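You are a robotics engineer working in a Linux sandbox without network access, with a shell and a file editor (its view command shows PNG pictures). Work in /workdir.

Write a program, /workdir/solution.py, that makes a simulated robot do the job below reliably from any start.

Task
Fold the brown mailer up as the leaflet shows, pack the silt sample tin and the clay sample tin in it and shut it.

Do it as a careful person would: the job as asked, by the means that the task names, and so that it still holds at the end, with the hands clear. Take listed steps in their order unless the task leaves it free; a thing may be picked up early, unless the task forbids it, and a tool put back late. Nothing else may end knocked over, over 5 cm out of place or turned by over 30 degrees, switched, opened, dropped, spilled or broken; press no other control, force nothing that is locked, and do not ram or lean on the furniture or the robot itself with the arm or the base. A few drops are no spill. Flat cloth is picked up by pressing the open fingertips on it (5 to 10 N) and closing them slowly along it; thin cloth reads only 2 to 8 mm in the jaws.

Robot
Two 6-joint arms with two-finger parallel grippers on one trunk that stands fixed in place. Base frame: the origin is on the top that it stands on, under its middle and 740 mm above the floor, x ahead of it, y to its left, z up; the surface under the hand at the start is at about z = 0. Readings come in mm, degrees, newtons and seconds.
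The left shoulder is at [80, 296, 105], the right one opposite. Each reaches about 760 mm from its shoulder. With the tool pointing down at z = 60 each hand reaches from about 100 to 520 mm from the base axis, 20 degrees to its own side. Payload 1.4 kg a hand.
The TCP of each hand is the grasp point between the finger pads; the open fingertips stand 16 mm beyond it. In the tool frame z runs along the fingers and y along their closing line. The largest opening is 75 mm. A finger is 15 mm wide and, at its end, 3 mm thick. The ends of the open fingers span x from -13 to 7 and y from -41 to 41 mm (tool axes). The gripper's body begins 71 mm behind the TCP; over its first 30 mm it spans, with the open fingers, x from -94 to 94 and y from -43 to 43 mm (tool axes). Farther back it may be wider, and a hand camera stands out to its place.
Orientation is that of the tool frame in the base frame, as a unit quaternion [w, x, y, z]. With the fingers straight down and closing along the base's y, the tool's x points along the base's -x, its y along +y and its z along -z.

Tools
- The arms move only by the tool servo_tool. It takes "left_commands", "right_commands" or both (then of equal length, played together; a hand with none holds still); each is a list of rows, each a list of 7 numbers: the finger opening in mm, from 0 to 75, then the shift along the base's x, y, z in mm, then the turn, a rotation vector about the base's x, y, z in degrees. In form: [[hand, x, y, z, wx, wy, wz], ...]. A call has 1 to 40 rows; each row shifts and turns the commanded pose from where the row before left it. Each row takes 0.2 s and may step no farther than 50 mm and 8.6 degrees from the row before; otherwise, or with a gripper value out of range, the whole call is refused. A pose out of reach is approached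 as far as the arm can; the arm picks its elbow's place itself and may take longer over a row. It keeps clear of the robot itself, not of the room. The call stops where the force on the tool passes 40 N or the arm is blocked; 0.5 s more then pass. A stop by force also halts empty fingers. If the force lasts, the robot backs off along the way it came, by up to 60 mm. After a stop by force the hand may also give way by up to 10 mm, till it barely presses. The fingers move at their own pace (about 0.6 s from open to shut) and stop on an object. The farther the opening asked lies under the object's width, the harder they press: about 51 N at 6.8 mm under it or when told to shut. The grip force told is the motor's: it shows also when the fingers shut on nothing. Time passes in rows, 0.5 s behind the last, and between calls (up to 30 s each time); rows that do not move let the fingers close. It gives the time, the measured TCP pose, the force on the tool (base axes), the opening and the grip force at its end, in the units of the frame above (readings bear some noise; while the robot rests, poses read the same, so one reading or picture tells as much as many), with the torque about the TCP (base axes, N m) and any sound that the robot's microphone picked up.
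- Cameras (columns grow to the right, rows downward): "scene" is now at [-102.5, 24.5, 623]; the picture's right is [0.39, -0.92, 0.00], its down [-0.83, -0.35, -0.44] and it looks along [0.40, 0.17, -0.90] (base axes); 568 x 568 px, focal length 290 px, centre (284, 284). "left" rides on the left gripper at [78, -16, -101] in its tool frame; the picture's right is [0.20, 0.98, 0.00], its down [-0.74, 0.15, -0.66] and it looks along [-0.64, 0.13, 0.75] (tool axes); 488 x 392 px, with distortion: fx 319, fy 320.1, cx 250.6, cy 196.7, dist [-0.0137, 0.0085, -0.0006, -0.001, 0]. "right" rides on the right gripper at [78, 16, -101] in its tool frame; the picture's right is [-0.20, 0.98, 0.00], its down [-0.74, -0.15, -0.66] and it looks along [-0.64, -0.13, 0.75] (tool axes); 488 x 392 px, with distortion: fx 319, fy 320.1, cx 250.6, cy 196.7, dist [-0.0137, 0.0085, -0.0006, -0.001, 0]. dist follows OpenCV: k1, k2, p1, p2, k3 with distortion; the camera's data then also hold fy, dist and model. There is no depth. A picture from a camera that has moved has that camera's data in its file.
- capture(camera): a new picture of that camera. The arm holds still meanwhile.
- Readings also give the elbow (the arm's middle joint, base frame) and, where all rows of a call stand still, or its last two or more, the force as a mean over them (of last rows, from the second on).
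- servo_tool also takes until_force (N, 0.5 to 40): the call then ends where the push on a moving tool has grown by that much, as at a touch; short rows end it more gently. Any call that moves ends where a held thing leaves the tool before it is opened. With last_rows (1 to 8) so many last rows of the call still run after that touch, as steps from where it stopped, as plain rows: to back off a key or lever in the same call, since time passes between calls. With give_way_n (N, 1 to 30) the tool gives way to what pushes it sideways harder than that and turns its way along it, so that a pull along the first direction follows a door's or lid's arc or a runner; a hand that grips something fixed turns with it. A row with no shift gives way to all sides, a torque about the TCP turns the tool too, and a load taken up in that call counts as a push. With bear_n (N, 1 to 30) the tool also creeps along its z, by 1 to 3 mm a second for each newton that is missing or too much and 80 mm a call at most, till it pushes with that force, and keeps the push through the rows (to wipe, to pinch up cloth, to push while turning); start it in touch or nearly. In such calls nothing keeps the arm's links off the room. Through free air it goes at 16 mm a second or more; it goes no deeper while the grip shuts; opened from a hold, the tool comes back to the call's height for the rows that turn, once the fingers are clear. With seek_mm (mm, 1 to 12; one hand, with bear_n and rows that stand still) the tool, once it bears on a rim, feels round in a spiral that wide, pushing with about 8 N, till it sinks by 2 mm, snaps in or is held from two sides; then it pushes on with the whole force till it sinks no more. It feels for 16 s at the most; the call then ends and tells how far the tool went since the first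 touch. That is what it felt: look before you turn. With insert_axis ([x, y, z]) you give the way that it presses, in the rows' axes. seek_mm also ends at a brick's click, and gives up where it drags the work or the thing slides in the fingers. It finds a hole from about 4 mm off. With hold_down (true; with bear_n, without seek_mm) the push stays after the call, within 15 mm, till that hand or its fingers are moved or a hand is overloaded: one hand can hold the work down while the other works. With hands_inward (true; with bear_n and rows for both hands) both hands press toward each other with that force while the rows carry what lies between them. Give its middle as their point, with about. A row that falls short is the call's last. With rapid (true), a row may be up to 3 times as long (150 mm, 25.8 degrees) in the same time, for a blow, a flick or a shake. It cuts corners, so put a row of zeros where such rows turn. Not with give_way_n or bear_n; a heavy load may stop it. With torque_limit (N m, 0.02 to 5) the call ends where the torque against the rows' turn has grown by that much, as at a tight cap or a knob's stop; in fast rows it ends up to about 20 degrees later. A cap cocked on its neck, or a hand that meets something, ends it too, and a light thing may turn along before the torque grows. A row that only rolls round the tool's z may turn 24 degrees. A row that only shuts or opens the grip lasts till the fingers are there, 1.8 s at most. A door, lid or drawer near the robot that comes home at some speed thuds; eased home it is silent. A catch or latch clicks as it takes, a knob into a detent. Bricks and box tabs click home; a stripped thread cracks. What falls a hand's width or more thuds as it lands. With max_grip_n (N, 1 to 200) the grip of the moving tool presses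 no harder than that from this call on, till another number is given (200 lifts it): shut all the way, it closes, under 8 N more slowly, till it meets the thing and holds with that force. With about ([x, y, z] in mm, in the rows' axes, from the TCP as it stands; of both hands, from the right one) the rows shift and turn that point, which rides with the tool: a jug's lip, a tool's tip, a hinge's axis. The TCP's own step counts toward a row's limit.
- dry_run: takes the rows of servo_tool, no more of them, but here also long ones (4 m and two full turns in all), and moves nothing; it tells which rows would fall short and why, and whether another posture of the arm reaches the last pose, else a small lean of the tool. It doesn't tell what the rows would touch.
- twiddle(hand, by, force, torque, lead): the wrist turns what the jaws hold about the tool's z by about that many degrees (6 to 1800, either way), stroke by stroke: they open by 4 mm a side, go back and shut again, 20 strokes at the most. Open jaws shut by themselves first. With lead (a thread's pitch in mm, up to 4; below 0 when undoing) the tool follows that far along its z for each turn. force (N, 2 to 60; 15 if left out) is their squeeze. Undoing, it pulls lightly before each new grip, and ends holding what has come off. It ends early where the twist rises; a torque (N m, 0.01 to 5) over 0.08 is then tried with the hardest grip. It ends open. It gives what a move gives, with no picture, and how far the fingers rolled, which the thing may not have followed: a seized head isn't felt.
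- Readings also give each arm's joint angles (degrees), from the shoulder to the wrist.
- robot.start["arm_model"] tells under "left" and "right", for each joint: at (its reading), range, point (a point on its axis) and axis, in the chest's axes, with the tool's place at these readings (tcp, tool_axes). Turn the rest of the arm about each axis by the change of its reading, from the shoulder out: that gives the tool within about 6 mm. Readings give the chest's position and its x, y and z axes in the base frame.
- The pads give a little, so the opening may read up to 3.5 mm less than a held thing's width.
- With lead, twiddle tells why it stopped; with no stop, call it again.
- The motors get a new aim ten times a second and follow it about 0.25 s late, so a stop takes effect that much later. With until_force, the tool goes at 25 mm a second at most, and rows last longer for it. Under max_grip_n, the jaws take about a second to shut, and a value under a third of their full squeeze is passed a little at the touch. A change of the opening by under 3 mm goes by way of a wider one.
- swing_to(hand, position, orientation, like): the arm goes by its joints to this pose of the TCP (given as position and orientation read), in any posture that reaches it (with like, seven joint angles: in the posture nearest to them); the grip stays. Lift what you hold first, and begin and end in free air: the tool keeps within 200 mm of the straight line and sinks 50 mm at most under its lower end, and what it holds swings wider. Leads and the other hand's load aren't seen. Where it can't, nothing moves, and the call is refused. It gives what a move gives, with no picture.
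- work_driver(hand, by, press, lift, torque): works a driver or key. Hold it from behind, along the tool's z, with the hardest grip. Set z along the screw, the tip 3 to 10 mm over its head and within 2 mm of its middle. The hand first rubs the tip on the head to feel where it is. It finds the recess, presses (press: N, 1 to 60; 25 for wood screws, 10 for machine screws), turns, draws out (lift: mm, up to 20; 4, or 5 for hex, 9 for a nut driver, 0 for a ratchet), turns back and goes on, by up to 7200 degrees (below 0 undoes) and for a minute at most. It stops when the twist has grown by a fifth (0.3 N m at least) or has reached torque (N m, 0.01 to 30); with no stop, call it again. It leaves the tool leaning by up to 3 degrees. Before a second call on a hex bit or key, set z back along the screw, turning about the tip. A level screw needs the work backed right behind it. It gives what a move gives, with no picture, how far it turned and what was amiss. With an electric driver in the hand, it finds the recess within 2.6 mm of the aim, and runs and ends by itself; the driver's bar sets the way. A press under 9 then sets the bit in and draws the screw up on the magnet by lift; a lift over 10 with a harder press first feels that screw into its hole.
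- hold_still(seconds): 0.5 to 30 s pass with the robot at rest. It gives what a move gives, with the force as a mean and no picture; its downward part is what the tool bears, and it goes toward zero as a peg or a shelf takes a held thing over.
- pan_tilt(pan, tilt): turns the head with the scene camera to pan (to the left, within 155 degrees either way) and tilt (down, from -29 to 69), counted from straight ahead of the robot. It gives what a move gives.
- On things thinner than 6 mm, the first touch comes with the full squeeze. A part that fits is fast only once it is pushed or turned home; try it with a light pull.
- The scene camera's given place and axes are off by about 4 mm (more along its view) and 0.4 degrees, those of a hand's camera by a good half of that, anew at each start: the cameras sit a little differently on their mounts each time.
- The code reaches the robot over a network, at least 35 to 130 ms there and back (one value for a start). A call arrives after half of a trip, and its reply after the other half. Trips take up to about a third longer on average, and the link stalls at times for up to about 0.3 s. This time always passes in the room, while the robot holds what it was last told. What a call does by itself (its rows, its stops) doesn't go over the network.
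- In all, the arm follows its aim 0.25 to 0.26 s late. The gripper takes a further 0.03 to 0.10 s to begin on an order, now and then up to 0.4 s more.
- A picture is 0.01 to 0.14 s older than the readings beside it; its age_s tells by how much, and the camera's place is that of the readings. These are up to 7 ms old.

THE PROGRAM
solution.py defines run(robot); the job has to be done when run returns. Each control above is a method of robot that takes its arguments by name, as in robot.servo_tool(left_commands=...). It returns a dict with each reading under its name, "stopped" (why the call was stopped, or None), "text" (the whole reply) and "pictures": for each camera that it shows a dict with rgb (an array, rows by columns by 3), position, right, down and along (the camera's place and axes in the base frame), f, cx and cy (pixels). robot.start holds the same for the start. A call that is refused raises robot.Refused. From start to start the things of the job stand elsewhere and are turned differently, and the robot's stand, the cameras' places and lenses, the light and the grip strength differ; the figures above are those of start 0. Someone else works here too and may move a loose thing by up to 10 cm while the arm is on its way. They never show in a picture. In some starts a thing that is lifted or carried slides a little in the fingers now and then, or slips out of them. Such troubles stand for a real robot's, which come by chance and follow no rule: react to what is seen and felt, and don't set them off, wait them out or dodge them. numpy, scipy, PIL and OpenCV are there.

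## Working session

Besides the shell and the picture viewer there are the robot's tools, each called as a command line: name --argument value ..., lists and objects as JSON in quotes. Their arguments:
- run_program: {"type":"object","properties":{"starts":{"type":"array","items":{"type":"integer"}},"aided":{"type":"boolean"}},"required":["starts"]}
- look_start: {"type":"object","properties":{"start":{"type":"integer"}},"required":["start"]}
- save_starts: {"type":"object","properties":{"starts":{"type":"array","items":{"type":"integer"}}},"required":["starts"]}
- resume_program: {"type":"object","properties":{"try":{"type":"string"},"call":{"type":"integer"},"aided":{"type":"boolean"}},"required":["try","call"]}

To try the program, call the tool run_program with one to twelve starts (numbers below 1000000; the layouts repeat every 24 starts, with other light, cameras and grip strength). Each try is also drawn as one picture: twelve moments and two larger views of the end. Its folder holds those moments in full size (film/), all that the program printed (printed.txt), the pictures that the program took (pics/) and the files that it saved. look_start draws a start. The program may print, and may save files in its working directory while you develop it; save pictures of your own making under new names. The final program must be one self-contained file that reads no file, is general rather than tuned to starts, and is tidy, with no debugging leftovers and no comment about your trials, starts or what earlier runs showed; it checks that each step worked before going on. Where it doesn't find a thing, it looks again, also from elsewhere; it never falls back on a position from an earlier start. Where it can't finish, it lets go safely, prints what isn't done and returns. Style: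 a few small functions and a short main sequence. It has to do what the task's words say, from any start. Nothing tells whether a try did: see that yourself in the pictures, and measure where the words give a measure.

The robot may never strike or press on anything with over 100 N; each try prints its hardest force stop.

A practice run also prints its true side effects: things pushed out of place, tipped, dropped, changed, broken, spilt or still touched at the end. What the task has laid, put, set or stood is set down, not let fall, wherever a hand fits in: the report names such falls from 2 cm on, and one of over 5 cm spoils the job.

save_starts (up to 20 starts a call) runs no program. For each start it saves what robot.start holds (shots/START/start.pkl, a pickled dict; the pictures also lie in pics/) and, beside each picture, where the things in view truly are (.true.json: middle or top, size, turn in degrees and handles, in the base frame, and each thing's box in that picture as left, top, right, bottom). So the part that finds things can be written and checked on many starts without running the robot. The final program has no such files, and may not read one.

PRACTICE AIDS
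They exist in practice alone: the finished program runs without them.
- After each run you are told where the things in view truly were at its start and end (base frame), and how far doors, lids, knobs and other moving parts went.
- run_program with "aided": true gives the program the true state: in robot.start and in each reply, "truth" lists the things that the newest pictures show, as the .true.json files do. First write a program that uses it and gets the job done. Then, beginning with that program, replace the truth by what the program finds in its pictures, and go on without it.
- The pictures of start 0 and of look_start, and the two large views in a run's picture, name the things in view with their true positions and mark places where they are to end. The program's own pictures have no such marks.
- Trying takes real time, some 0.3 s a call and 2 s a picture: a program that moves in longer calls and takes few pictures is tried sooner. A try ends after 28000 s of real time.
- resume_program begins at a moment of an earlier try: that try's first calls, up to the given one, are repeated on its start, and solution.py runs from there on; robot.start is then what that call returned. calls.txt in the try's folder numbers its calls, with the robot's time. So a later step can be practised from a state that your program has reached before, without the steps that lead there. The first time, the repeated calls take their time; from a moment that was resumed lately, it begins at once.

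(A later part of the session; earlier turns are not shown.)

```bash
cd /workdir; cat src/f_blank.py
```

```text
# ---------------------------------------------------------------- getting to know the place

CELL = 10
GROUND = np.stack(np.meshgrid(np.arange(-400, 801, CELL), np.arange(-800, 801, CELL), [0.], indexing='ij'), -1)[:, :, 0]


def on_ground(layer, points, coarse=1):
    cells = np.rint((points[..., :2] - GROUND[0, 0, :2]) / (CELL * coarse)).astype(int)
    return layer[np.clip(cells[..., 0], 0, layer.shape[0] - 1), np.clip(cells[..., 1], 0, layer.shape[1] - 1)]


def table_map(picture, mailer):
    """How far each cell of the ground is inside the table: the smooth, bright surface round the blank."""
    pixels = picture.project(GROUND)
    light = np.log(picture.sample(cv2.medianBlur(picture.rgb.sum(2), 5), pixels) + .01)
    apart = mailer.distance(GROUND)
    seen = (picture.sample(picture.clear, pixels) > .5) & (apart > 12)
    near = seen & (apart < 50)
    smooth = cv2.morphologyEx(light, cv2.MORPH_GRADIENT, np.ones((2, 2))) < .07
    alike = seen & smooth & (np.abs(light - np.median(light[near]) + .05) < .4)
    patches = cv2.connectedComponents(alike.astype(np.uint8), connectivity=4)[1]
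    table = np.isin(patches, patches[near & alike]) | (apart < 5)
    nearest = distance_transform_edt(~(seen | table), return_distances=False, return_indices=True)
    table = cv2.morphologyEx(table[tuple(nearest)].astype(np.uint8), cv2.MORPH_CLOSE, np.ones((13, 13)))
    return CELL * distance_transform_edt(cv2.medianBlur(table, 11))


def widen_span(job, places):
    """Where things lie far out on the table, there is room beyond them."""
    for hand in SIDE:
        job.span[hand] = np.max([job.span[hand], *(outwards(hand, place) * (2, 3) - (300, 765) for place in places)], 0)


def note_tins(job, picture):
    """Takes the tins that the picture shows in place of the nearest known ones, and gives them."""
    seen = find_tins(picture)
    apart = [(min([FAR] + [norm(foot - other) for other in seen]), foot) for foot in job.tins]
    job.tins = (seen + [foot for distance, foot in sorted(apart, key=lambda a: -a[0]) if distance > 45])[:2]
    widen_span(job, seen)
    return seen


def find_blank(job, views):
    """Finds the blank in these views of the head's camera, and from its outline how that camera truly sits."""
    found = []
    for picture, _ in views:
        mailer = search_pose(picture, Mailer({'x': 150}), 450, range(0, 360, 6))
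        seen = [Sighting('scene', *view, None, edges, 0) for view in views if (edges := blank_edges(view[0], mailer))]
        found += [(seen, mailer)] if seen else []
    if not found:
        raise Trouble('the blank is not seen')
    seen, mailer = max(found, key=lambda f: sum(len(s.edges.pixels) for s in f[0]))
    job.rig.errors, (job.mailer,) = calibrate(seen, [mailer], [])
    for picture, read in views:
        picture.camera = true_camera('scene', read, None, job.rig.errors)


def survey(job):
    """Finds the leaflet, the blank and the table with the head's camera. The head turns little, as a shelf may be behind it."""
    rig = job.rig
    first = rig.robot.start['pictures']['scene']
    job.leaflet = find_leaflet([rig.picture('scene', None, first)[0]])
    note_tins(job, rig.picture('scene', job.leaflet, first)[0])
    job.park(*SIDE)
    views = []
    for pan in (-30, 30, 0):
        rig.call('pan_tilt', pan=pan, tilt=64)
        views.append(rig.picture('scene'))
    find_blank(job, views)
    pictures = [picture for picture, _ in views]
    job.leaflet = find_leaflet(pictures, job.mailer) or job.leaflet
    for picture in pictures:
        picture.hide(STAND, job.leaflet)
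        note_tins(job, picture)
    job.table = table_map(pictures[-1], job.mailer)
    widen_span(job, job.mailer.frame.out(EDGE_POINT))


def viewpoints(job, hand, targets, distances):
    """Postures, with ample room round the hand, in which its camera looks at the targets; and the camera's frames."""
    count, mount = len(targets), job.rig.mounts[hand]
    R = (rot(Z, job.random.uniform(0, 360, count)) @ rot(Y, job.random.uniform(130, 180, count))
         @ rot(Z, job.random.uniform(0, 360, count)))
    eyes = targets - R[..., 2] * job.random.uniform(*distances, (count, 1))
    axes = R @ mount.R.T
    q = job.rig.posture_for(hand, eyes + axes @ (TIP - mount.p), axes)
    good = np.flatnonzero((spare(q) > 8) & (np.abs(q[:, 4] - 90) < 60))
    gaps = job.gaps(hand, q[good], 75)[1]
    good = good[((gaps - ROOM_IN_TRANSIT).min(1) > [16, 15, 35, 35, 25, 25, 10]).all(1)]
    return q[good], [Frame(eyes[k], R[k]) for k in good]


def spread_views(job, hand, count):
    """Postures that show much of the blank's outline and are as unlike each other and earlier ones as can be."""
    for samples, distances in ((2500, (200, 330)), (10000, (250, 400)), (30000, (300, 480))):
        targets = job.mailer.frame.out(job.random.uniform((-70, -30, 0), (70, 140, 0), (samples, 3)))
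        q, cameras = viewpoints(job, hand, targets, distances)
        if len(q) > 40:
            break
    lens, outline = job.rig.lenses[hand], job.mailer.place(EDGE_POINT, EDGE_PANEL)[::9]
    size = np.array(lens.clear.shape[::-1])
    shown = np.array([(np.abs(lens.project(outline, camera) / size - .5) < .48).all(1).mean() for camera in cameras])
    q = q[shown > min(.55, np.percentile(shown, 60))]
    used = [posture(hand, s.tool_read.p, s.tool_read.R) for s in job.sightings if s.camera == hand] or [PARK]
    chosen = []
    for _ in range(count):
        chosen.append(q[norm((q[:, None] - np.array(used + chosen)) * [1.5, 1.5, 1.5, 1, 1, .6]).min(1).argmax()])
    tour = [job.rig.q(hand)]
    while chosen:
        tour.append(chosen.pop(int(np.abs(np.array(chosen) - tour[-1]).max(1).argmin())))
    return tour[1:]


def sighting(job, camera):
    picture, read = job.rig.picture(camera, job.leaflet)
    edges = blank_edges(picture, job.mailer)
    return [Sighting(camera, picture, read, camera in SIDE and job.rig.read(camera), edges, len(job.lies))] if edges else []


def touch_blank(job, hand):
    spots = job.mailer.frame.out(np.array([(0, v, CARD) for v in range(-70, 221, 40)] + [(u, 0, CARD) for u in (-170, 170)]))
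    found = job.best_of([(hand, abs(norm(spot - arm_base(hand)) - 230) / 10,
                          [Way(spot + Z * z, aim(0, 0, roll)) for z in (45, 0)]) for spot in spots for roll in range(0, 360, 30)],
                        alone=True)
    if found:
        with suppress(NoWay):
            job.reach(hand, found[1][0])
            job.rig.land(hand, found[1][1])
            job.lift(hand)
        job.park(hand)


def refit(job):
    job.rig.errors, job.lies = calibrate(job.sightings, job.lies, job.rig.touches)
    job.mailer = job.lies[-1]
    job.look()


def learn_errors(job, views=7):
    """Works out how far the arms and cameras are from their readings by looking at the flat blank from many postures
    and by touching it."""
    for hand in SIDE:
        for _ in range(3):
            job.look()
            lie, seen = job.mailer, sighting(job, 'scene')
            for q in spread_views(job, hand, views):
                with suppress(NoWay):
                    job.travel(hand, q, 75)
                    seen += sighting(job, hand)
            job.park(hand)
            job.look()
            if len(seen) > views - 2 and norm(job.mailer.frame.p - lie.frame.p) < 3:
                break
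        else:
            raise Trouble(f'the {hand} camera does not make out the blank')
        job.sightings += seen
        job.lies.append(lie)
    refit(job)
    for hand in SIDE:
        touch_blank(job, hand)
    refit(job)


# ---------------------------------------------------------------- the tins

GRIP_HEIGHT = 6


def holds_tin(job, hand):
    return job.rig.gap[hand] == 0 and job.rig.opening(hand) > 35


def search_tins(job, *likely):
    """Looks with the head's camera and then, till both tins are known, with the hands' at the likely spots and all round."""
    note_tins(job, job.picture('scene'))
    around = [vec(x, y * s, 0) for x, y in ((60, 130), (130, 470), (300, 200), (340, 440), (480, 480)) for s in (1, -1)]
    for spot in (*likely, *around):
        if len(job.tins) == 2:
            return
        hand = 'left' if spot[1] > 0 else 'right'
        job.park(OTHER[hand])
        q, _ = viewpoints(job, hand, np.tile(spot, (1500, 1)), (230, 300))
        for goal in q[np.argsort(np.abs(q - job.rig.q(hand)).max(1))[:3]]:
            with suppress(NoWay):
                job.travel(hand, goal, 75)
                for camera in ('scene', hand):
                    note_tins(job, job.picture(camera))
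                break
    if len(job.tins) < 2:
        raise Trouble('a sample tin is not seen')


def grip_options(hand, foot, leans=()):
    """Ways to grip a tin that stands here, from straight above or with these leans."""
    turned = [(0, aim(0, 0, roll)) for roll in range(0, 360, 10)]
    turned += [(lean, aim(azimuth, lean, roll)) for lean in leans for azimuth in range(0, 360, 10) for roll in (0, 180)]
    grips = [(lean, Way(foot + Z * GRIP_HEIGHT, axes, 75)) for lean, axes in turned]
    return [(hand, 2 * lean, [grip.moved(grip.axes[:, 2] * -60), grip]) for lean, grip in grips]


def pick_up(job, hand, ways):
    """Grips the tin at the last waypoint and lifts it off the table. False if it is elsewhere or does not stay in the fingers."""
    rig, foot = job.rig, ways[-1].tip * [1, 1, 0]
    job.park(OTHER[hand])
    job.reach(hand, ways[0])
    job.tins = [other for other in job.tins if norm(other - foot) > 1]
    shift = min((seen - foot for seen in note_tins(job, job.picture(hand))), key=norm, default=X * FAR)
    if norm(shift) > 12:
        if len(job.tins) < 2:
            search_tins(job, foot)
        return False
    above, grip = (way.moved(shift, step=15) for way in ways)
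    rig.follow(hand, [above.moved(grip.axes[:, 2] * 25)])
    if rig.follow(hand, [grip], until_force=22):
        rig.follow(hand, [replace(grip, gap=0, stay=.8), grip.moved(Z * 25, gap=0, step=12)])
        if holds_tin(job, hand):
            job.tins = [other for other in job.tins if norm(other - foot) > 20]
            return True
    rig.follow(hand, [above])
    return False


def set_down(job, hand, down, gap):
    """Lowers the held tin to the waypoint, or till it stands, and opens the fingers."""
    rig = job.rig
    rig.follow(hand, [down.moved(Z * 18, gap=0, step=20)])
    if not rig.follow(hand, [replace(down, gap=0, step=4)], until_force=20):
        down = rig.here(hand)
    rig.follow(hand, [replace(down, gap=0, stay=.2), replace(down, gap=gap, stay=.8),
                      down.moved(down.axes[:, 2] * -70, gap=gap, step=20)])


def rest_options(job, hand, grip):
    """Ways to set down a tin, held so, out of the way and within easy reach."""
    options = []
    for foot in (vec(x, y * SIDE[hand], 0) for x in (140, 180, 215, 290) for y in (375, 400, 440, 480)):
        if job.mailer.distance(foot) > 70 and all(norm(foot - other) > 105 for other in job.tins):
            sure = on_ground(job.table, foot) > 50
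            cost = norm(foot - vec(215, 400 * SIDE[hand], 0)) / 20 if sure else norm(foot - arm_base(hand))
            for turn in range(0, 360, 15):
                down = Way(foot + Z * GRIP_HEIGHT, rot(Z, turn) @ grip.axes, 75)
                options.append((hand, cost + abs(wrap(turn)) / 60, [down.moved(Z * 25), down]))
    return options


def move_aside(job, foot):
    """Makes one try at standing the tin beside an arm."""
    for hand in sorted(SIDE, key=lambda h: norm(foot - arm_base(h))):
        taking = job.best_of(grip_options(hand, foot, (10, 20, 35)))
        leaving = taking and job.best_of(rest_options(job, hand, taking[1][-1]))
        if leaving:
            break
    else:
        raise Trouble('a sample tin cannot be moved aside')
    if pick_up(job, *taking):
        above, down = leaving[1]
        job.reach(hand, replace(above, gap=0))
        if holds_tin(job, hand):
            set_down(job, hand, down, 75)
            job.tins.append(down.tip * [1, 1, 0])
        job.park(hand)


def clear_table(job):
    """Finds both tins and moves those that stand where the mailer is to be folded."""
    for _ in range(12):
        search_tins(job)
        foot = min(job.tins, key=lambda foot: abs(foot[1]))
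        if abs(foot[1]) > 350:
            return job.park(*SIDE)
        move_aside(job, foot)
    raise Trouble('a sample tin does not stay in the fingers')


# ---------------------------------------------------------------- the leaflet

WORK_MIDDLE = vec(250, 0, 0)


def leaflet_grips(frames):
    """Ways to grip a side edge of the leaflet where it stands in each of these frames."""
    options = []
    for hand, end, height, tilt, roll in product(SIDE, (-1, 1), (190, 225, 260), (0, 15), (0, 180)):
        axes = SHEET.R @ rot(Z, end * tilt) @ rot(Y, -90 * end) @ rot(Z, 90 + roll)
        grip = Way(SHEET.out(vec(188 * end, height, -1)), axes, 56, step=12)
        options.append((hand, 0, [way.placed(frame) for frame in frames for way in (grip.moved(axes[:, 2] * -60), grip)]))
    return options


def slide_leaflet(job, goal, slack):
    """Takes the leaflet by a side edge and slides it to within the slack of the goal."""
    rig = job.rig
    for _ in range(4):
        job.park(*SIDE)
        leaflet = find_leaflet([rig.picture('scene')[0]], job.mailer) or job.leaflet
        job.leaflet = None
        found = job.best_of(leaflet_grips((leaflet, goal)))
        job.leaflet = leaflet
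        if norm(leaflet.p - goal.p) < slack:
            return
        if not found:
            break
        hand, (before, grip, after, there) = found
        job.reach(hand, before)
        rig.follow(hand, [grip, replace(grip, gap=0, stay=1)])
        if .8 < rig.opening(hand) < 8:
            rig.follow(hand, [replace(there, gap=0, step=8, stay=.4)])
            job.leaflet, grip, before = goal, there, after
        rig.follow(hand, [replace(grip, stay=.8), before])
    raise Trouble('the leaflet does not slide')


def make_room(job):
    """Slides the leaflet along its length if it stands where the mailer is to be folded."""
    if job.leaflet and leaflet_distance(job.leaflet, WORK_MIDDLE) < 120:
        home = job.leaflet_home = job.leaflet_home or job.leaflet
        slid = (Frame(home.out(X * length), home.R) for length in sorted(range(-500, 501, 10), key=abs))
        slide_leaflet(job, next(frame for frame in slid if leaflet_distance(frame, WORK_MIDDLE) > 195), 45)


# ---------------------------------------------------------------- sliding the flat blank

FRICTION_MIDDLE, FRICTION_RADIUS = vec(0, 51.5, 0), 132
PUSH_LEAN, PUSH_RUN_UP, PUSH_LAG = 18, 13, 5


def push_table():
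    """Every push on an edge, in the blank's frame: the fingertip's path, and the blank's shift and turn along it."""
    right = [(202, -24, 180), (202, 0, 180), (202, 24, 180), (178, 49.3, -90), (178, -49.3, 90), (160, 50, -90),
             (160, -50, 90), (133, 77, 180), (133, -77, 180), (114, 143, 146), (120, 169, 180), (102, 194, -114),
             (30, 262, -90), (30, -108.5, 90), (68, -108.5, 90)]
    paths, shifts, turns = [], [], []
    for u, v, inward in right + [(-u, v, 180 - inward) for u, v, inward in right] + [(0, 262, -90)]:
        for slant in (-10, 0, 10):
            point, force = vec(u, v, 0), heading(inward + slant)
            spin = np.cross(point - FRICTION_MIDDLE, force)[2] / FRICTION_RADIUS ** 2
            speed = norm(force + spin * np.cross(Z, point - FRICTION_MIDDLE))
            for length in (14, 22, 32, 45, 65, 90, 115, 145):
                travel = np.linspace(0, length, 7) / speed
                turn = np.degrees(spin * travel)
                shift = rot(Z, turn / 2) @ (force - spin * np.cross(Z, FRICTION_MIDDLE))
                shift *= (travel * np.sinc(turn / 360))[:, None]
                path = shift + rot(Z, turn) @ (point + PUSH_LAG * heading(inward))
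                paths.append(np.r_[[point - PUSH_RUN_UP * heading(inward)], path])
                shifts.append(shift)
                turns.append(turn)
    return np.array(paths), np.array(shifts), np.array(turns)


PUSH_PATH, PUSH_SHIFT, PUSH_TURN = push_table()
PUSH_COST = 1 + norm(PUSH_PATH[:, -1] - PUSH_PATH[:, 1]) / 60


def push_axes(azimuth, roll):
    """The fingers trail, so that the arm's give lifts them rather than digs them in."""
    return aim(azimuth, PUSH_LEAN, roll) @ rot(Y, -14)


def reach_map(job):
    """For cells of the ground and twelve directions, one bit for each hand and roll that can push there."""
    cells = GROUND[::3, ::3]
    bits = np.zeros((*cells.shape[:2], 12), int)
    for first, hand in zip((0, 12), SIDE):
        near = (np.abs(norm(cells - arm_base(hand)) - 360) < 235) & (cells[..., 0] > -130) & (cells[..., 0] < 520)
        for direction, roll in np.ndindex(12, 12):
            free = job.ease(hand, cells[near], push_axes(30 * direction, 30 * roll), alone=True) > 8
            bits[near, direction] |= free << (first + roll)
    return bits


def plan_push(job, bits, goal, slack, inside):
    """The first of the fewest and shortest pushes found that bring the blank to the goal (x, y, yaw); None if none are.

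    A beam search, in which the blank's middle stays so far inside the table."""
    outline = EDGE_POINT[::12]
    room = np.min([norm(GROUND - foot) - TIN_RADIUS for foot in job.tins]
                  + [leaflet_distance(job.leaflet, GROUND) if job.leaflet else GROUND[..., 2] + FAR], 0)
    least = min(15, on_ground(room, job.mailer.frame.out(outline)).min() - 3)
    poses, costs, firsts, visited, best = job.mailer.pose[None], np.zeros(1), None, set(), (FAR, None)
    for _ in range(14):
        R, places = rot(Z, poses[:, 2]), poses * [1, 1, 0]
        paths = PUSH_PATH[:, [0, 4, 7]] @ np.swapaxes(R, 1, 2)[:, None] + places[:, None, None]
        shared = np.bitwise_and.reduce(on_ground(bits, paths, 3), axis=2)
        direction = np.rint(bearing(paths[:, :, 2] - paths[:, :, 0]) / 30).astype(int)[..., None] + [-1, 0, 1]
        able = np.take_along_axis(shared, direction % 12, 2).any(2) & (on_ground(job.table, paths) > 20).all(2)
        able &= (on_ground(room, paths) > 15).all(2)
        if firsts is None:
            able[:, job.barred] = False
        parent, push = np.nonzero(able)
        after = places[parent] + apply(R[parent], PUSH_SHIFT[push, -1]) + (poses[parent, 2] + PUSH_TURN[push, -1])[:, None] * Z
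        middle = after * [1, 1, 0] + rot(Z, after[:, 2]) @ FRICTION_MIDDLE
        miss = np.abs(pose_misses(after, goal) / slack).max(1)
        away = norm(middle - np.r_[goal[:2], 0] - rot(Z, goal[2]) @ FRICTION_MIDDLE) / 35
        costs, firsts = costs[parent] + PUSH_COST[push], push if firsts is None else firsts[parent]
        totals = costs + np.where(miss < .7, 2 * miss, 2 + away + np.abs(wrap(after[:, 2] - goal[2])) / 10)
        order = np.flatnonzero((totals < best[0]) & (on_ground(job.table, middle) >= inside))
        order = order[np.argsort(totals[order])[:6000]]
        stages = rot(Z, poses[parent[order], 2:] + PUSH_TURN[push[order]][:, 2::2])
        swept = (outline @ np.swapaxes(stages, 2, 3) + places[parent[order], None, None]
                 + (PUSH_SHIFT[push[order]][:, 2::2] @ np.swapaxes(R[parent[order]], 1, 2))[:, :, None])
        kept = []
        for k in order[on_ground(room, swept).min((1, 2)) >= least]:
            key = tuple(np.rint(after[k] / [20, 20, 8]))
            if miss[k] < .7:
                best = min(best, (totals[k], firsts[k]))
            elif key not in visited and len(kept) < 250:
                visited.add(key)
                kept.append(k)
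        if not kept:
            break
        poses, costs, firsts = after[kept], costs[kept], firsts[kept]
    return best[1]


def push_blank(job, push):
    """Makes one of the table's pushes. False if no hand can, or there is no table to start from."""
    path, frame = PUSH_PATH[push], job.mailer.frame
    along = heading(bearing(path[-1] - path[1]))
    options = [(hand, abs(turn) / 5, [Way(tip, push_axes(bearing(along) + turn, roll)).placed(frame)
                                      for tip in (path[0] + Z * 45, path[0], path[4], path[-1], path[-1] + Z * 45)])
               for hand in SIDE for turn in range(-45, 46, 15) for roll in range(0, 360, 15)]
    found = job.best_of(options, alone=True)
    if not found:
        return False
    hand, (above, start, *_) = found
    job.park(OTHER[hand])
    try:
        job.reach(hand, above)
        job.look()
        if norm(job.mailer.frame.out(path[0]) - start.tip) > 5:
            return True
        shift = job.rig.land(hand, start)
    except NoWay:
        return False
    job.rig.follow(hand, [replace(start, tip=frame.out(tip) + shift - Z * min(5, 1 + 2 * k), step=5,
                                  push=frame.R @ along * 3 - Z * 2) for k, tip in enumerate(path[1:])])
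    job.lift(hand)
    x, y, _ = frame.out(PUSH_SHIFT[push, -1])
    job.mailer = job.mailer.at((x, y, wrap(job.mailer['yaw'] + PUSH_TURN[push, -1])))
    job.look()
    return True


def lay_blank(job, leeway=1):
    """Slides the blank, push by push on its edges, to where both hands can work on it."""
    room = leaflet_distance(job.leaflet, np.array([(330, 70, 0), (330, -150, 0)])).min() if job.leaflet else FAR
    depth = np.clip(room - 50, 16, 30)
    goal, slack, bits = (87 + depth / 2, 4, -94.5), vec(depth / 2, 15, 5), None
    for count in range(40):
        if job.mailer.is_near(goal, max(leeway, .6 + count / 25) * slack):
            return job.park(*SIDE)
        bits = reach_map(job) if bits is None else bits
        plans = (plan_push(job, bits, goal, slack, inside) for inside in (120, 85, 50))
        push = next((push for push in plans if push is not None), None)
        if push is None:
            raise Trouble('no way is found to slide the blank into place')
        job.barred += [other for other, path in enumerate(PUSH_PATH)
                       if norm(path[0] - PUSH_PATH[push, 0]) < 1 and norm(path[-1] - PUSH_PATH[push, -1]) < 25]
        if push_blank(job, push):
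            job.barred = []
    raise Trouble('the blank does not slide into place')
```

```bash
cd /workdir; cat src/h_steps.py
```

```text
# ---------------------------------------------------------------- the steps

def expect(job, angles):
    job.mailer = job.mailer.but(angles)


def check(job, panel, least, angles):
    """Looks which of the angles the panel is at, and makes sure that it is folded far enough."""
    job.look(**{panel: angles})
    if job.mailer[panel] < least:
        raise Trouble(f'the {panel} panel does not stay folded')


def play_stroke(job, hand, ways):
    job.approach(hand, ways[0])
    job.stroke(hand, ways[1:])


def pin_down(job, tip, axes, push):
    """The left hand presses the blank on the table."""
    pin = Way(tip, axes, 0, push).of('left')
    job.approach('left', pin.moved(Z * 45, push=(0, 0, 0)))
    job.rig.pin('left', *job.placed('left', [pin]))


def prise(job, ways):
    """Gives the shift with which the fingertips met the table."""
    job.approach('right', ways[0].moved(Z * 45))
    shift = job.rig.land('right', *job.placed('right', ways[:1]))
    job.stroke('right', ways[1:], shift)
    return shift


def prise_wing(job):
    """Raises the lid's right wing a little, to lift the lid by."""
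    pin_down(job, vec(-48, 150, 3), aim(180, 19, -60), (6, 0, -22))
    ways = prise_ways(vec(77, 168, 0), 0, 43, -90, 10, .35, 50)
    shift = prise(job, ways)
    job.stroke('right', [replace(ways[-1], push=(0, 0, 0), step=8).moved(X * 10), ways[0].moved(Z * 55, step=15)])
    job.lift('left')
    expect(job, {'right wing': 20})
    return shift * Z


def lift_lid(job):
    """Brings the back wall halfway up, with the lid."""
    if job.mailer['right wing']:
        job.look(**{'back': range(0, 80, 4), 'right wing': range(0, 61, 6)})
    if job.mailer['back'] < 8:
        expect(job, {'back': 0})
        lay_blank(job, leeway=1.7)
    shift = 0 if job.mailer['back'] or job.mailer['right wing'] > 12 else prise_wing(job)
    pin_down(job, vec(-48, 12, 3), aim(230, 23, -35), (2, 2.5, -19))
    ways = lid_scoop_ways(job.mailer['back']) if job.mailer['back'] else lid_lift_ways()
    job.approach('right', ways[0])
    job.stroke('right', ways[1:], shift)
    job.lift('left')
    job.park('right')
    expect(job, {'back': 45, 'right wing': 22})
    check(job, 'back', 33, range(0, 80, 4))


def slide_forward(job, goal=(225, -25, -89)):
    """Makes room in front of the blank. Of each hand one finger pushes the back wall's foot and the other keeps
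    the base from tipping."""
    push = Way(vec(74, 29, 7), aim(20, 27, 0), 56)
    clear = push.moved(Y * -11, step=12)
    for _ in range(3):
        if job.mailer['x'] > goal[0] - 12:
            return
        for hand in SIDE:
            job.approach(hand, clear.moved(Z * 40))
        for hand in SIDE:
            job.stroke(hand, [clear, push])
        poses = np.linspace(job.mailer.pose, goal, int(norm(job.mailer.misses(goal)) / 7) + 2)
        job.rig.play({hand: [(job.rig.command(hand, push.of(hand).placed(job.mailer.at(pose).frame)), push.gap)
                             for pose in poses] for hand in SIDE})
        job.mailer = job.mailer.at(goal).but({'back': 43})
        for hand in SIDE:
            job.stroke(hand, [clear, clear.moved((0, -4, 40), step=15)])
        job.park('right')
        job.look()
    raise Trouble('the blank does not slide forward')


def raise_front(job):
    slide_forward(job)
    pin_down(job, vec(-41, 28, 3), aim(135, 25, 60), (0, -5, -24))
    ways = prise_ways(vec(-25, -54, 0), -90, 54.5, 90, 17, .15, 40)
    while job.mailer['front'] < 20:
        shift = prise(job, ways)
        job.stroke('right', [replace(ways[-1], push=(0, 0, 0), step=8).moved((0, -16, 8)), ways[0].moved((0, -4, 35))])
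        expect(job, {'front': job.mailer['front'] + 11})
    job.look()
    expect(job, {'front': 19})
    job.stroke('right', front_ways(), shift * Z)
    job.lift('left', 75)
    job.park(*SIDE)
    expect(job, {'front': 91, 'left front ear': -33, 'right front ear': -33})
    job.look(front=range(0, 111, 10))
    if job.mailer['front'] < 70:
        expect(job, {'front': 19, 'left front ear': 0, 'right front ear': 0})
        raise Trouble('the front wall does not come up')


def take_hold(job, hand, u, lean):
    """Grips the front wall."""
    grip = front_grip(u, lean)
    for _ in range(3):
        off = 6 if job.mailer['back'] > 70 else 0
        above = grip.moved((22 * np.tan(np.radians(lean)), -off, 55), gap=56)
        job.approach(hand, above)
        job.stroke(hand, [grip.moved(-off * Y, gap=56, step=12), grip.moved(-Y, stay=1)])
        if 1 < job.rig.opening(hand) < 7:
            return grip
        job.let_go(hand, 56)
        job.park(hand)
    raise Trouble('the front wall is not felt in the fingers')


def carry(job, hand, grip, goal, push):
    """Slides the gripped mailer to the goal (x, y, yaw) and holds it down there."""
    job.mailer = job.mailer.at(goal)
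    job.stroke(hand, [grip.moved(Z * 2, step=12), replace(grip, push=-push * Z)])
    job.look()


def pose_for(hand, x, y, yaw):
    return (x, y, yaw) if hand == 'right' else (x, -y, -180 - yaw)


def release(job, holder):
    job.park(OTHER[holder])
    job.let_go(holder)
    job.park(holder)


def raise_back(job):
    carry(job, 'right', take_hold(job, 'right', 25, 0), (162, 10, -90), 5)
    release(job, 'right')
    job.look(back=range(30, 101, 5))
    pin_down(job, vec(-155, 10, 3), aim(180, 20, 90), (0, 2, -24))
    play_stroke(job, 'right', back_ways(min(job.mailer['back'], 80)))
    job.lift('left', 75)
    job.park(*SIDE)
    expect(job, {'back': 90, 'left back ear': -18, 'right back ear': -18})
    check(job, 'back', 80, range(30, 111, 5))


def straighten(job, hand):
    """Makes sure that the back wall is upright."""
    for _ in range(3):
        job.look(back=range(56, 101, 4))
        if job.mailer['back'] > 83:
            return
        play_stroke(job, hand, upright_ways(job.mailer['back']))
        expect(job, {'back': 88})
    raise Trouble('the back wall does not stay upright')


def ear_angle(tip):
    """About how far fingertips at this place in the mailer's frame have turned an ear."""
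    arm = np.abs(tip) * [1, -1, 0] - vec(85, -52.5, 0)
    return bearing(arm) + np.degrees(np.arcsin(7 / max(7, norm(arm))))


def push_ear(job, hand, pushing, leaving):
    play_stroke(job, hand, pushing)
    behind = wrap(ear_angle(pushing[-1].tip) - ear_angle(job.mailer.frame.into(job.rig.here(hand).tip)))
    job.stroke(hand, leaving)
    if behind > 24:
        raise Trouble(f'a {hand} ear jams')


def fold_ears(job, hand):
    holder, back, front = OTHER[hand], f'{hand} back ear', f'{hand} front ear'
    grip = take_hold(job, holder, 40, 30)
    if job.mailer[back] < 40:
        carry(job, holder, grip, pose_for(hand, 182, 28, -92), 12)
        push_ear(job, hand, *BACK_EAR_OVER)
        expect(job, {back: 50})
        job.park(hand)
    carry(job, holder, grip, pose_for(hand, 224, 36, -92), 12)
    for ear, ways, angles in ((back, BACK_EAR_HOME, {back: 92, 'back': 74}), (front, FRONT_EAR_HOME, {front: 90})):
        if job.mailer[ear] < 80:
            push_ear(job, hand, *ways)
            expect(job, angles)
    straighten(job, hand)
    if job.mailer[f'{hand} wing'] > 10:
        play_stroke(job, hand, wing_back_ways())
        expect(job, {f'{hand} wing': -3})
    release(job, holder)
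    for ear in (back, front):
        check(job, ear, 80, range(-45, 51, 12))


def is_locked(job, hand):
    """Whether both tabs of this side have been heard to click home."""
    return job.rig.clicks >= job.clicks_before.setdefault(hand, job.rig.clicks) + 2


def roll_side_in(job, hand):
    holder, wall, rim, lining = OTHER[hand], f'{hand} wall', f'{hand} rim', f'{hand} lining'
    if job.mailer[wall] < 25 or not job.mailer.is_near(pose_for(hand, 215, 0, -62), (25, 25, 8)):
        grip = take_hold(job, hand, 25, 0)
        carry(job, hand, grip, pose_for(hand, 225, 0, -62), 5)
        if job.mailer[wall] < 25:
            job.stroke(hand, tumble_ways(grip))
            expect(job, {wall: 32})
        job.let_go(hand)
    ways = SIDE_UP_AGAIN if job.mailer[lining] else SIDE_UP
    job.approach(hand, ways[0])
    job.stroke(holder, [replace(take_hold(job, holder, 40, 30), push=-15 * Z)])
    play_stroke(job, hand, ways)
    expect(job, {wall: 52, rim: 55, lining: 63})
    job.stroke(hand, LINING_DOWN)
    for gap in (9, 8.2, 7.4, 6.6, 5.5):
        if not is_locked(job, hand):
            *ready, draw = tab_ways(gap)
            job.stroke(hand, ready)
            job.stroke(hand, [draw], until_force=28)
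    job.rig.follow(hand, [job.rig.here(hand).moved(Z * 3, gap=0, stay=1)])
    job.stroke(hand, SIDE_LEAVE)
    if not is_locked(job, hand):
        raise Trouble(f'the {hand} side wall is not heard to lock')
    release(job, holder)


def lock_side(job, hand):
    try:
        if not is_locked(job, hand):
            roll_side_in(job, hand)
    finally:
        if is_locked(job, hand):
            expect(job, {f'{hand} wall': 90, f'{hand} rim': 81, f'{hand} lining': 99})


def put_in(job, hand, u):
    """Sets the held tin down in the mailer at u."""
    entry = Way(vec(190, -10, 78), aim(0, 0, 0))
    down = Way(vec(-SIDE[hand] * u, -3, GRIP_HEIGHT + CARD), entry.axes)
    job.approach(hand, entry)
    if holds_tin(job, hand):
        job.stroke(hand, [down.moved(Z * 69, step=20)])
        set_down(job, hand, *job.placed(hand, [down]), 56)
        job.stroke(hand, [replace(entry, gap=56, step=25)])
    job.park(hand)


def loose_tins(job):
    return [foot for foot in job.tins if (np.abs(job.mailer.frame.into(foot)) > (70, 40, FAR)).any()]


def pack_tins(job):
    for _ in range(16):
        job.tins = loose_tins(job)
        job.look()
        search_tins(job, job.mailer.frame.p)
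        loose = loose_tins(job)
        if not loose:
            job.tins = []
            return job.park(*SIDE)
        taking = job.best_of([option for hand in SIDE for option in grip_options(hand, loose[0])])
        first = job.mailer.frame.into(min(job.tins, key=lambda foot: norm(foot - job.mailer.frame.p)))[0]
        if not taking:
            move_aside(job, loose[0])
        elif pick_up(job, *taking):
            put_in(job, taking[0], 28 * SIDE[taking[0]] if len(loose) == 2 else first - 56 * np.sign(first))
    raise Trouble('a sample tin does not stay in the fingers')


def fold_lid(job, hand):
    holder = OTHER[hand]
    carry(job, holder, take_hold(job, holder, 40, 30), pose_for(hand, 215, 45, -86), 12)
    for panel, ways, angle in (('flap', flap_ways(), 66), (f'{hand} wing', wing_ways(), 96)):
        if job.mailer[panel] < 45:
            play_stroke(job, hand, ways)
            expect(job, {panel: angle})
    release(job, holder)
    check(job, 'flap', 45, (0, 12))
    check(job, f'{hand} wing', 45, (0, 15, 30))


def read_lid(job):
    """Looks from the side at which angles the lid and its flap stand."""
    job.approach('right', LID_VIEW)
    picture = job.picture('right')
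    tried = [job.mailer.but({'back': 90, 'lid': lid, 'flap': flap}) for lid in range(-10, 91, 5) for flap in range(15, 91, 15)]
    mailer = max(tried, key=lambda m: agreement(picture, m)[0])
    mailer = fit_outline(picture, mailer, {'x': 3, 'y': 3, 'z': 3, 'yaw': 2, 'lid': 4, 'flap': 8}, (12, 8, 5, 3))[0]
    expect(job, {name: mailer[name] for name in ('back', 'lid', 'flap')})
    return mailer['lid'], mailer['flap']


def shut_lid(job):
    lid, flap = read_lid(job)
    if lid < 83:
        play_stroke(job, 'right', (tuck_ways(lid, flap) if lid < 68 else LID_HOME[-1:]) + LID_HOME)
        expect(job, {'lid': 90, 'flap': 90})
        if read_lid(job)[0] < 83:
            raise Trouble('the lid does not stay shut')
    job.park('right')


def put_leaflet_back(job):
    if job.leaflet_home:
        if leaflet_distance(job.leaflet_home, job.mailer.place(EDGE_POINT, EDGE_PANEL)).min() < 30:
            play_stroke(job, 'right', SHOVE)
            job.mailer = job.mailer.at(job.mailer.pose - X * 70)
        slide_leaflet(job, job.leaflet_home, 20)


STEPS = (('finding the blank', survey), ('learning the arms', learn_errors), ('moving the tins aside', clear_table),
         ('moving the leaflet aside', make_room), ('laying the blank ready', lay_blank),
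         ('learning the arms there', learn_errors),
         ('lifting the lid', lift_lid), ('raising the front wall', raise_front), ('raising the back wall', raise_back),
         ('folding the right ears', fold_ears, 'right'), ('folding the left ears', fold_ears, 'left'),
         ('locking the right side', lock_side, 'right'), ('locking the left side', lock_side, 'left'),
         ('packing the tins', pack_tins),
         ('folding the flap and right wing', fold_lid, 'right'), ('folding the left wing', fold_lid, 'left'),
         ('shutting the lid', shut_lid), ('putting the leaflet back', put_leaflet_back))


def withdraw(job):
    """Sets down or lets go whatever the hands are at, parks them and looks where the mailer has got to."""
    for hand in SIDE:
        with suppress(Trouble, job.rig.robot.Refused):
            if holds_tin(job, hand):
                here = job.rig.here(hand)
                job.rig.follow(hand, [here.moved(Z * (GRIP_HEIGHT - here.tip[2]))], until_force=10)
            if job.rig.here(hand).tip[2] < 170:
                job.let_go(hand, max(40, job.rig.gap[hand]))
    for hand in (*SIDE, *SIDE):
        with suppress(Trouble, job.rig.robot.Refused):
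            job.park(hand)
    if job.mailer:
        with suppress(Trouble):
            job.look()


def persist(job, step, *arguments, tries=5):
    """Does a step, beginning it afresh when it goes wrong."""
    for left in reversed(range(tries)):
        try:
            return step(job, *arguments)
        except (Trouble, job.rig.robot.Refused, ValueError, IndexError) as trouble:
            withdraw(job)
            if not left:
                raise Trouble(trouble) from None


def run(robot):
    job = Job(robot)
    for number, (_, *step) in enumerate(STEPS):
        try:
            persist(job, *step)
        except Trouble as trouble:
            print(f'Stopped because {trouble}. Not done:', ', '.join(name for name, *_ in STEPS[number:]))
            return
    print('The mailer is folded, packed and shut.')
```

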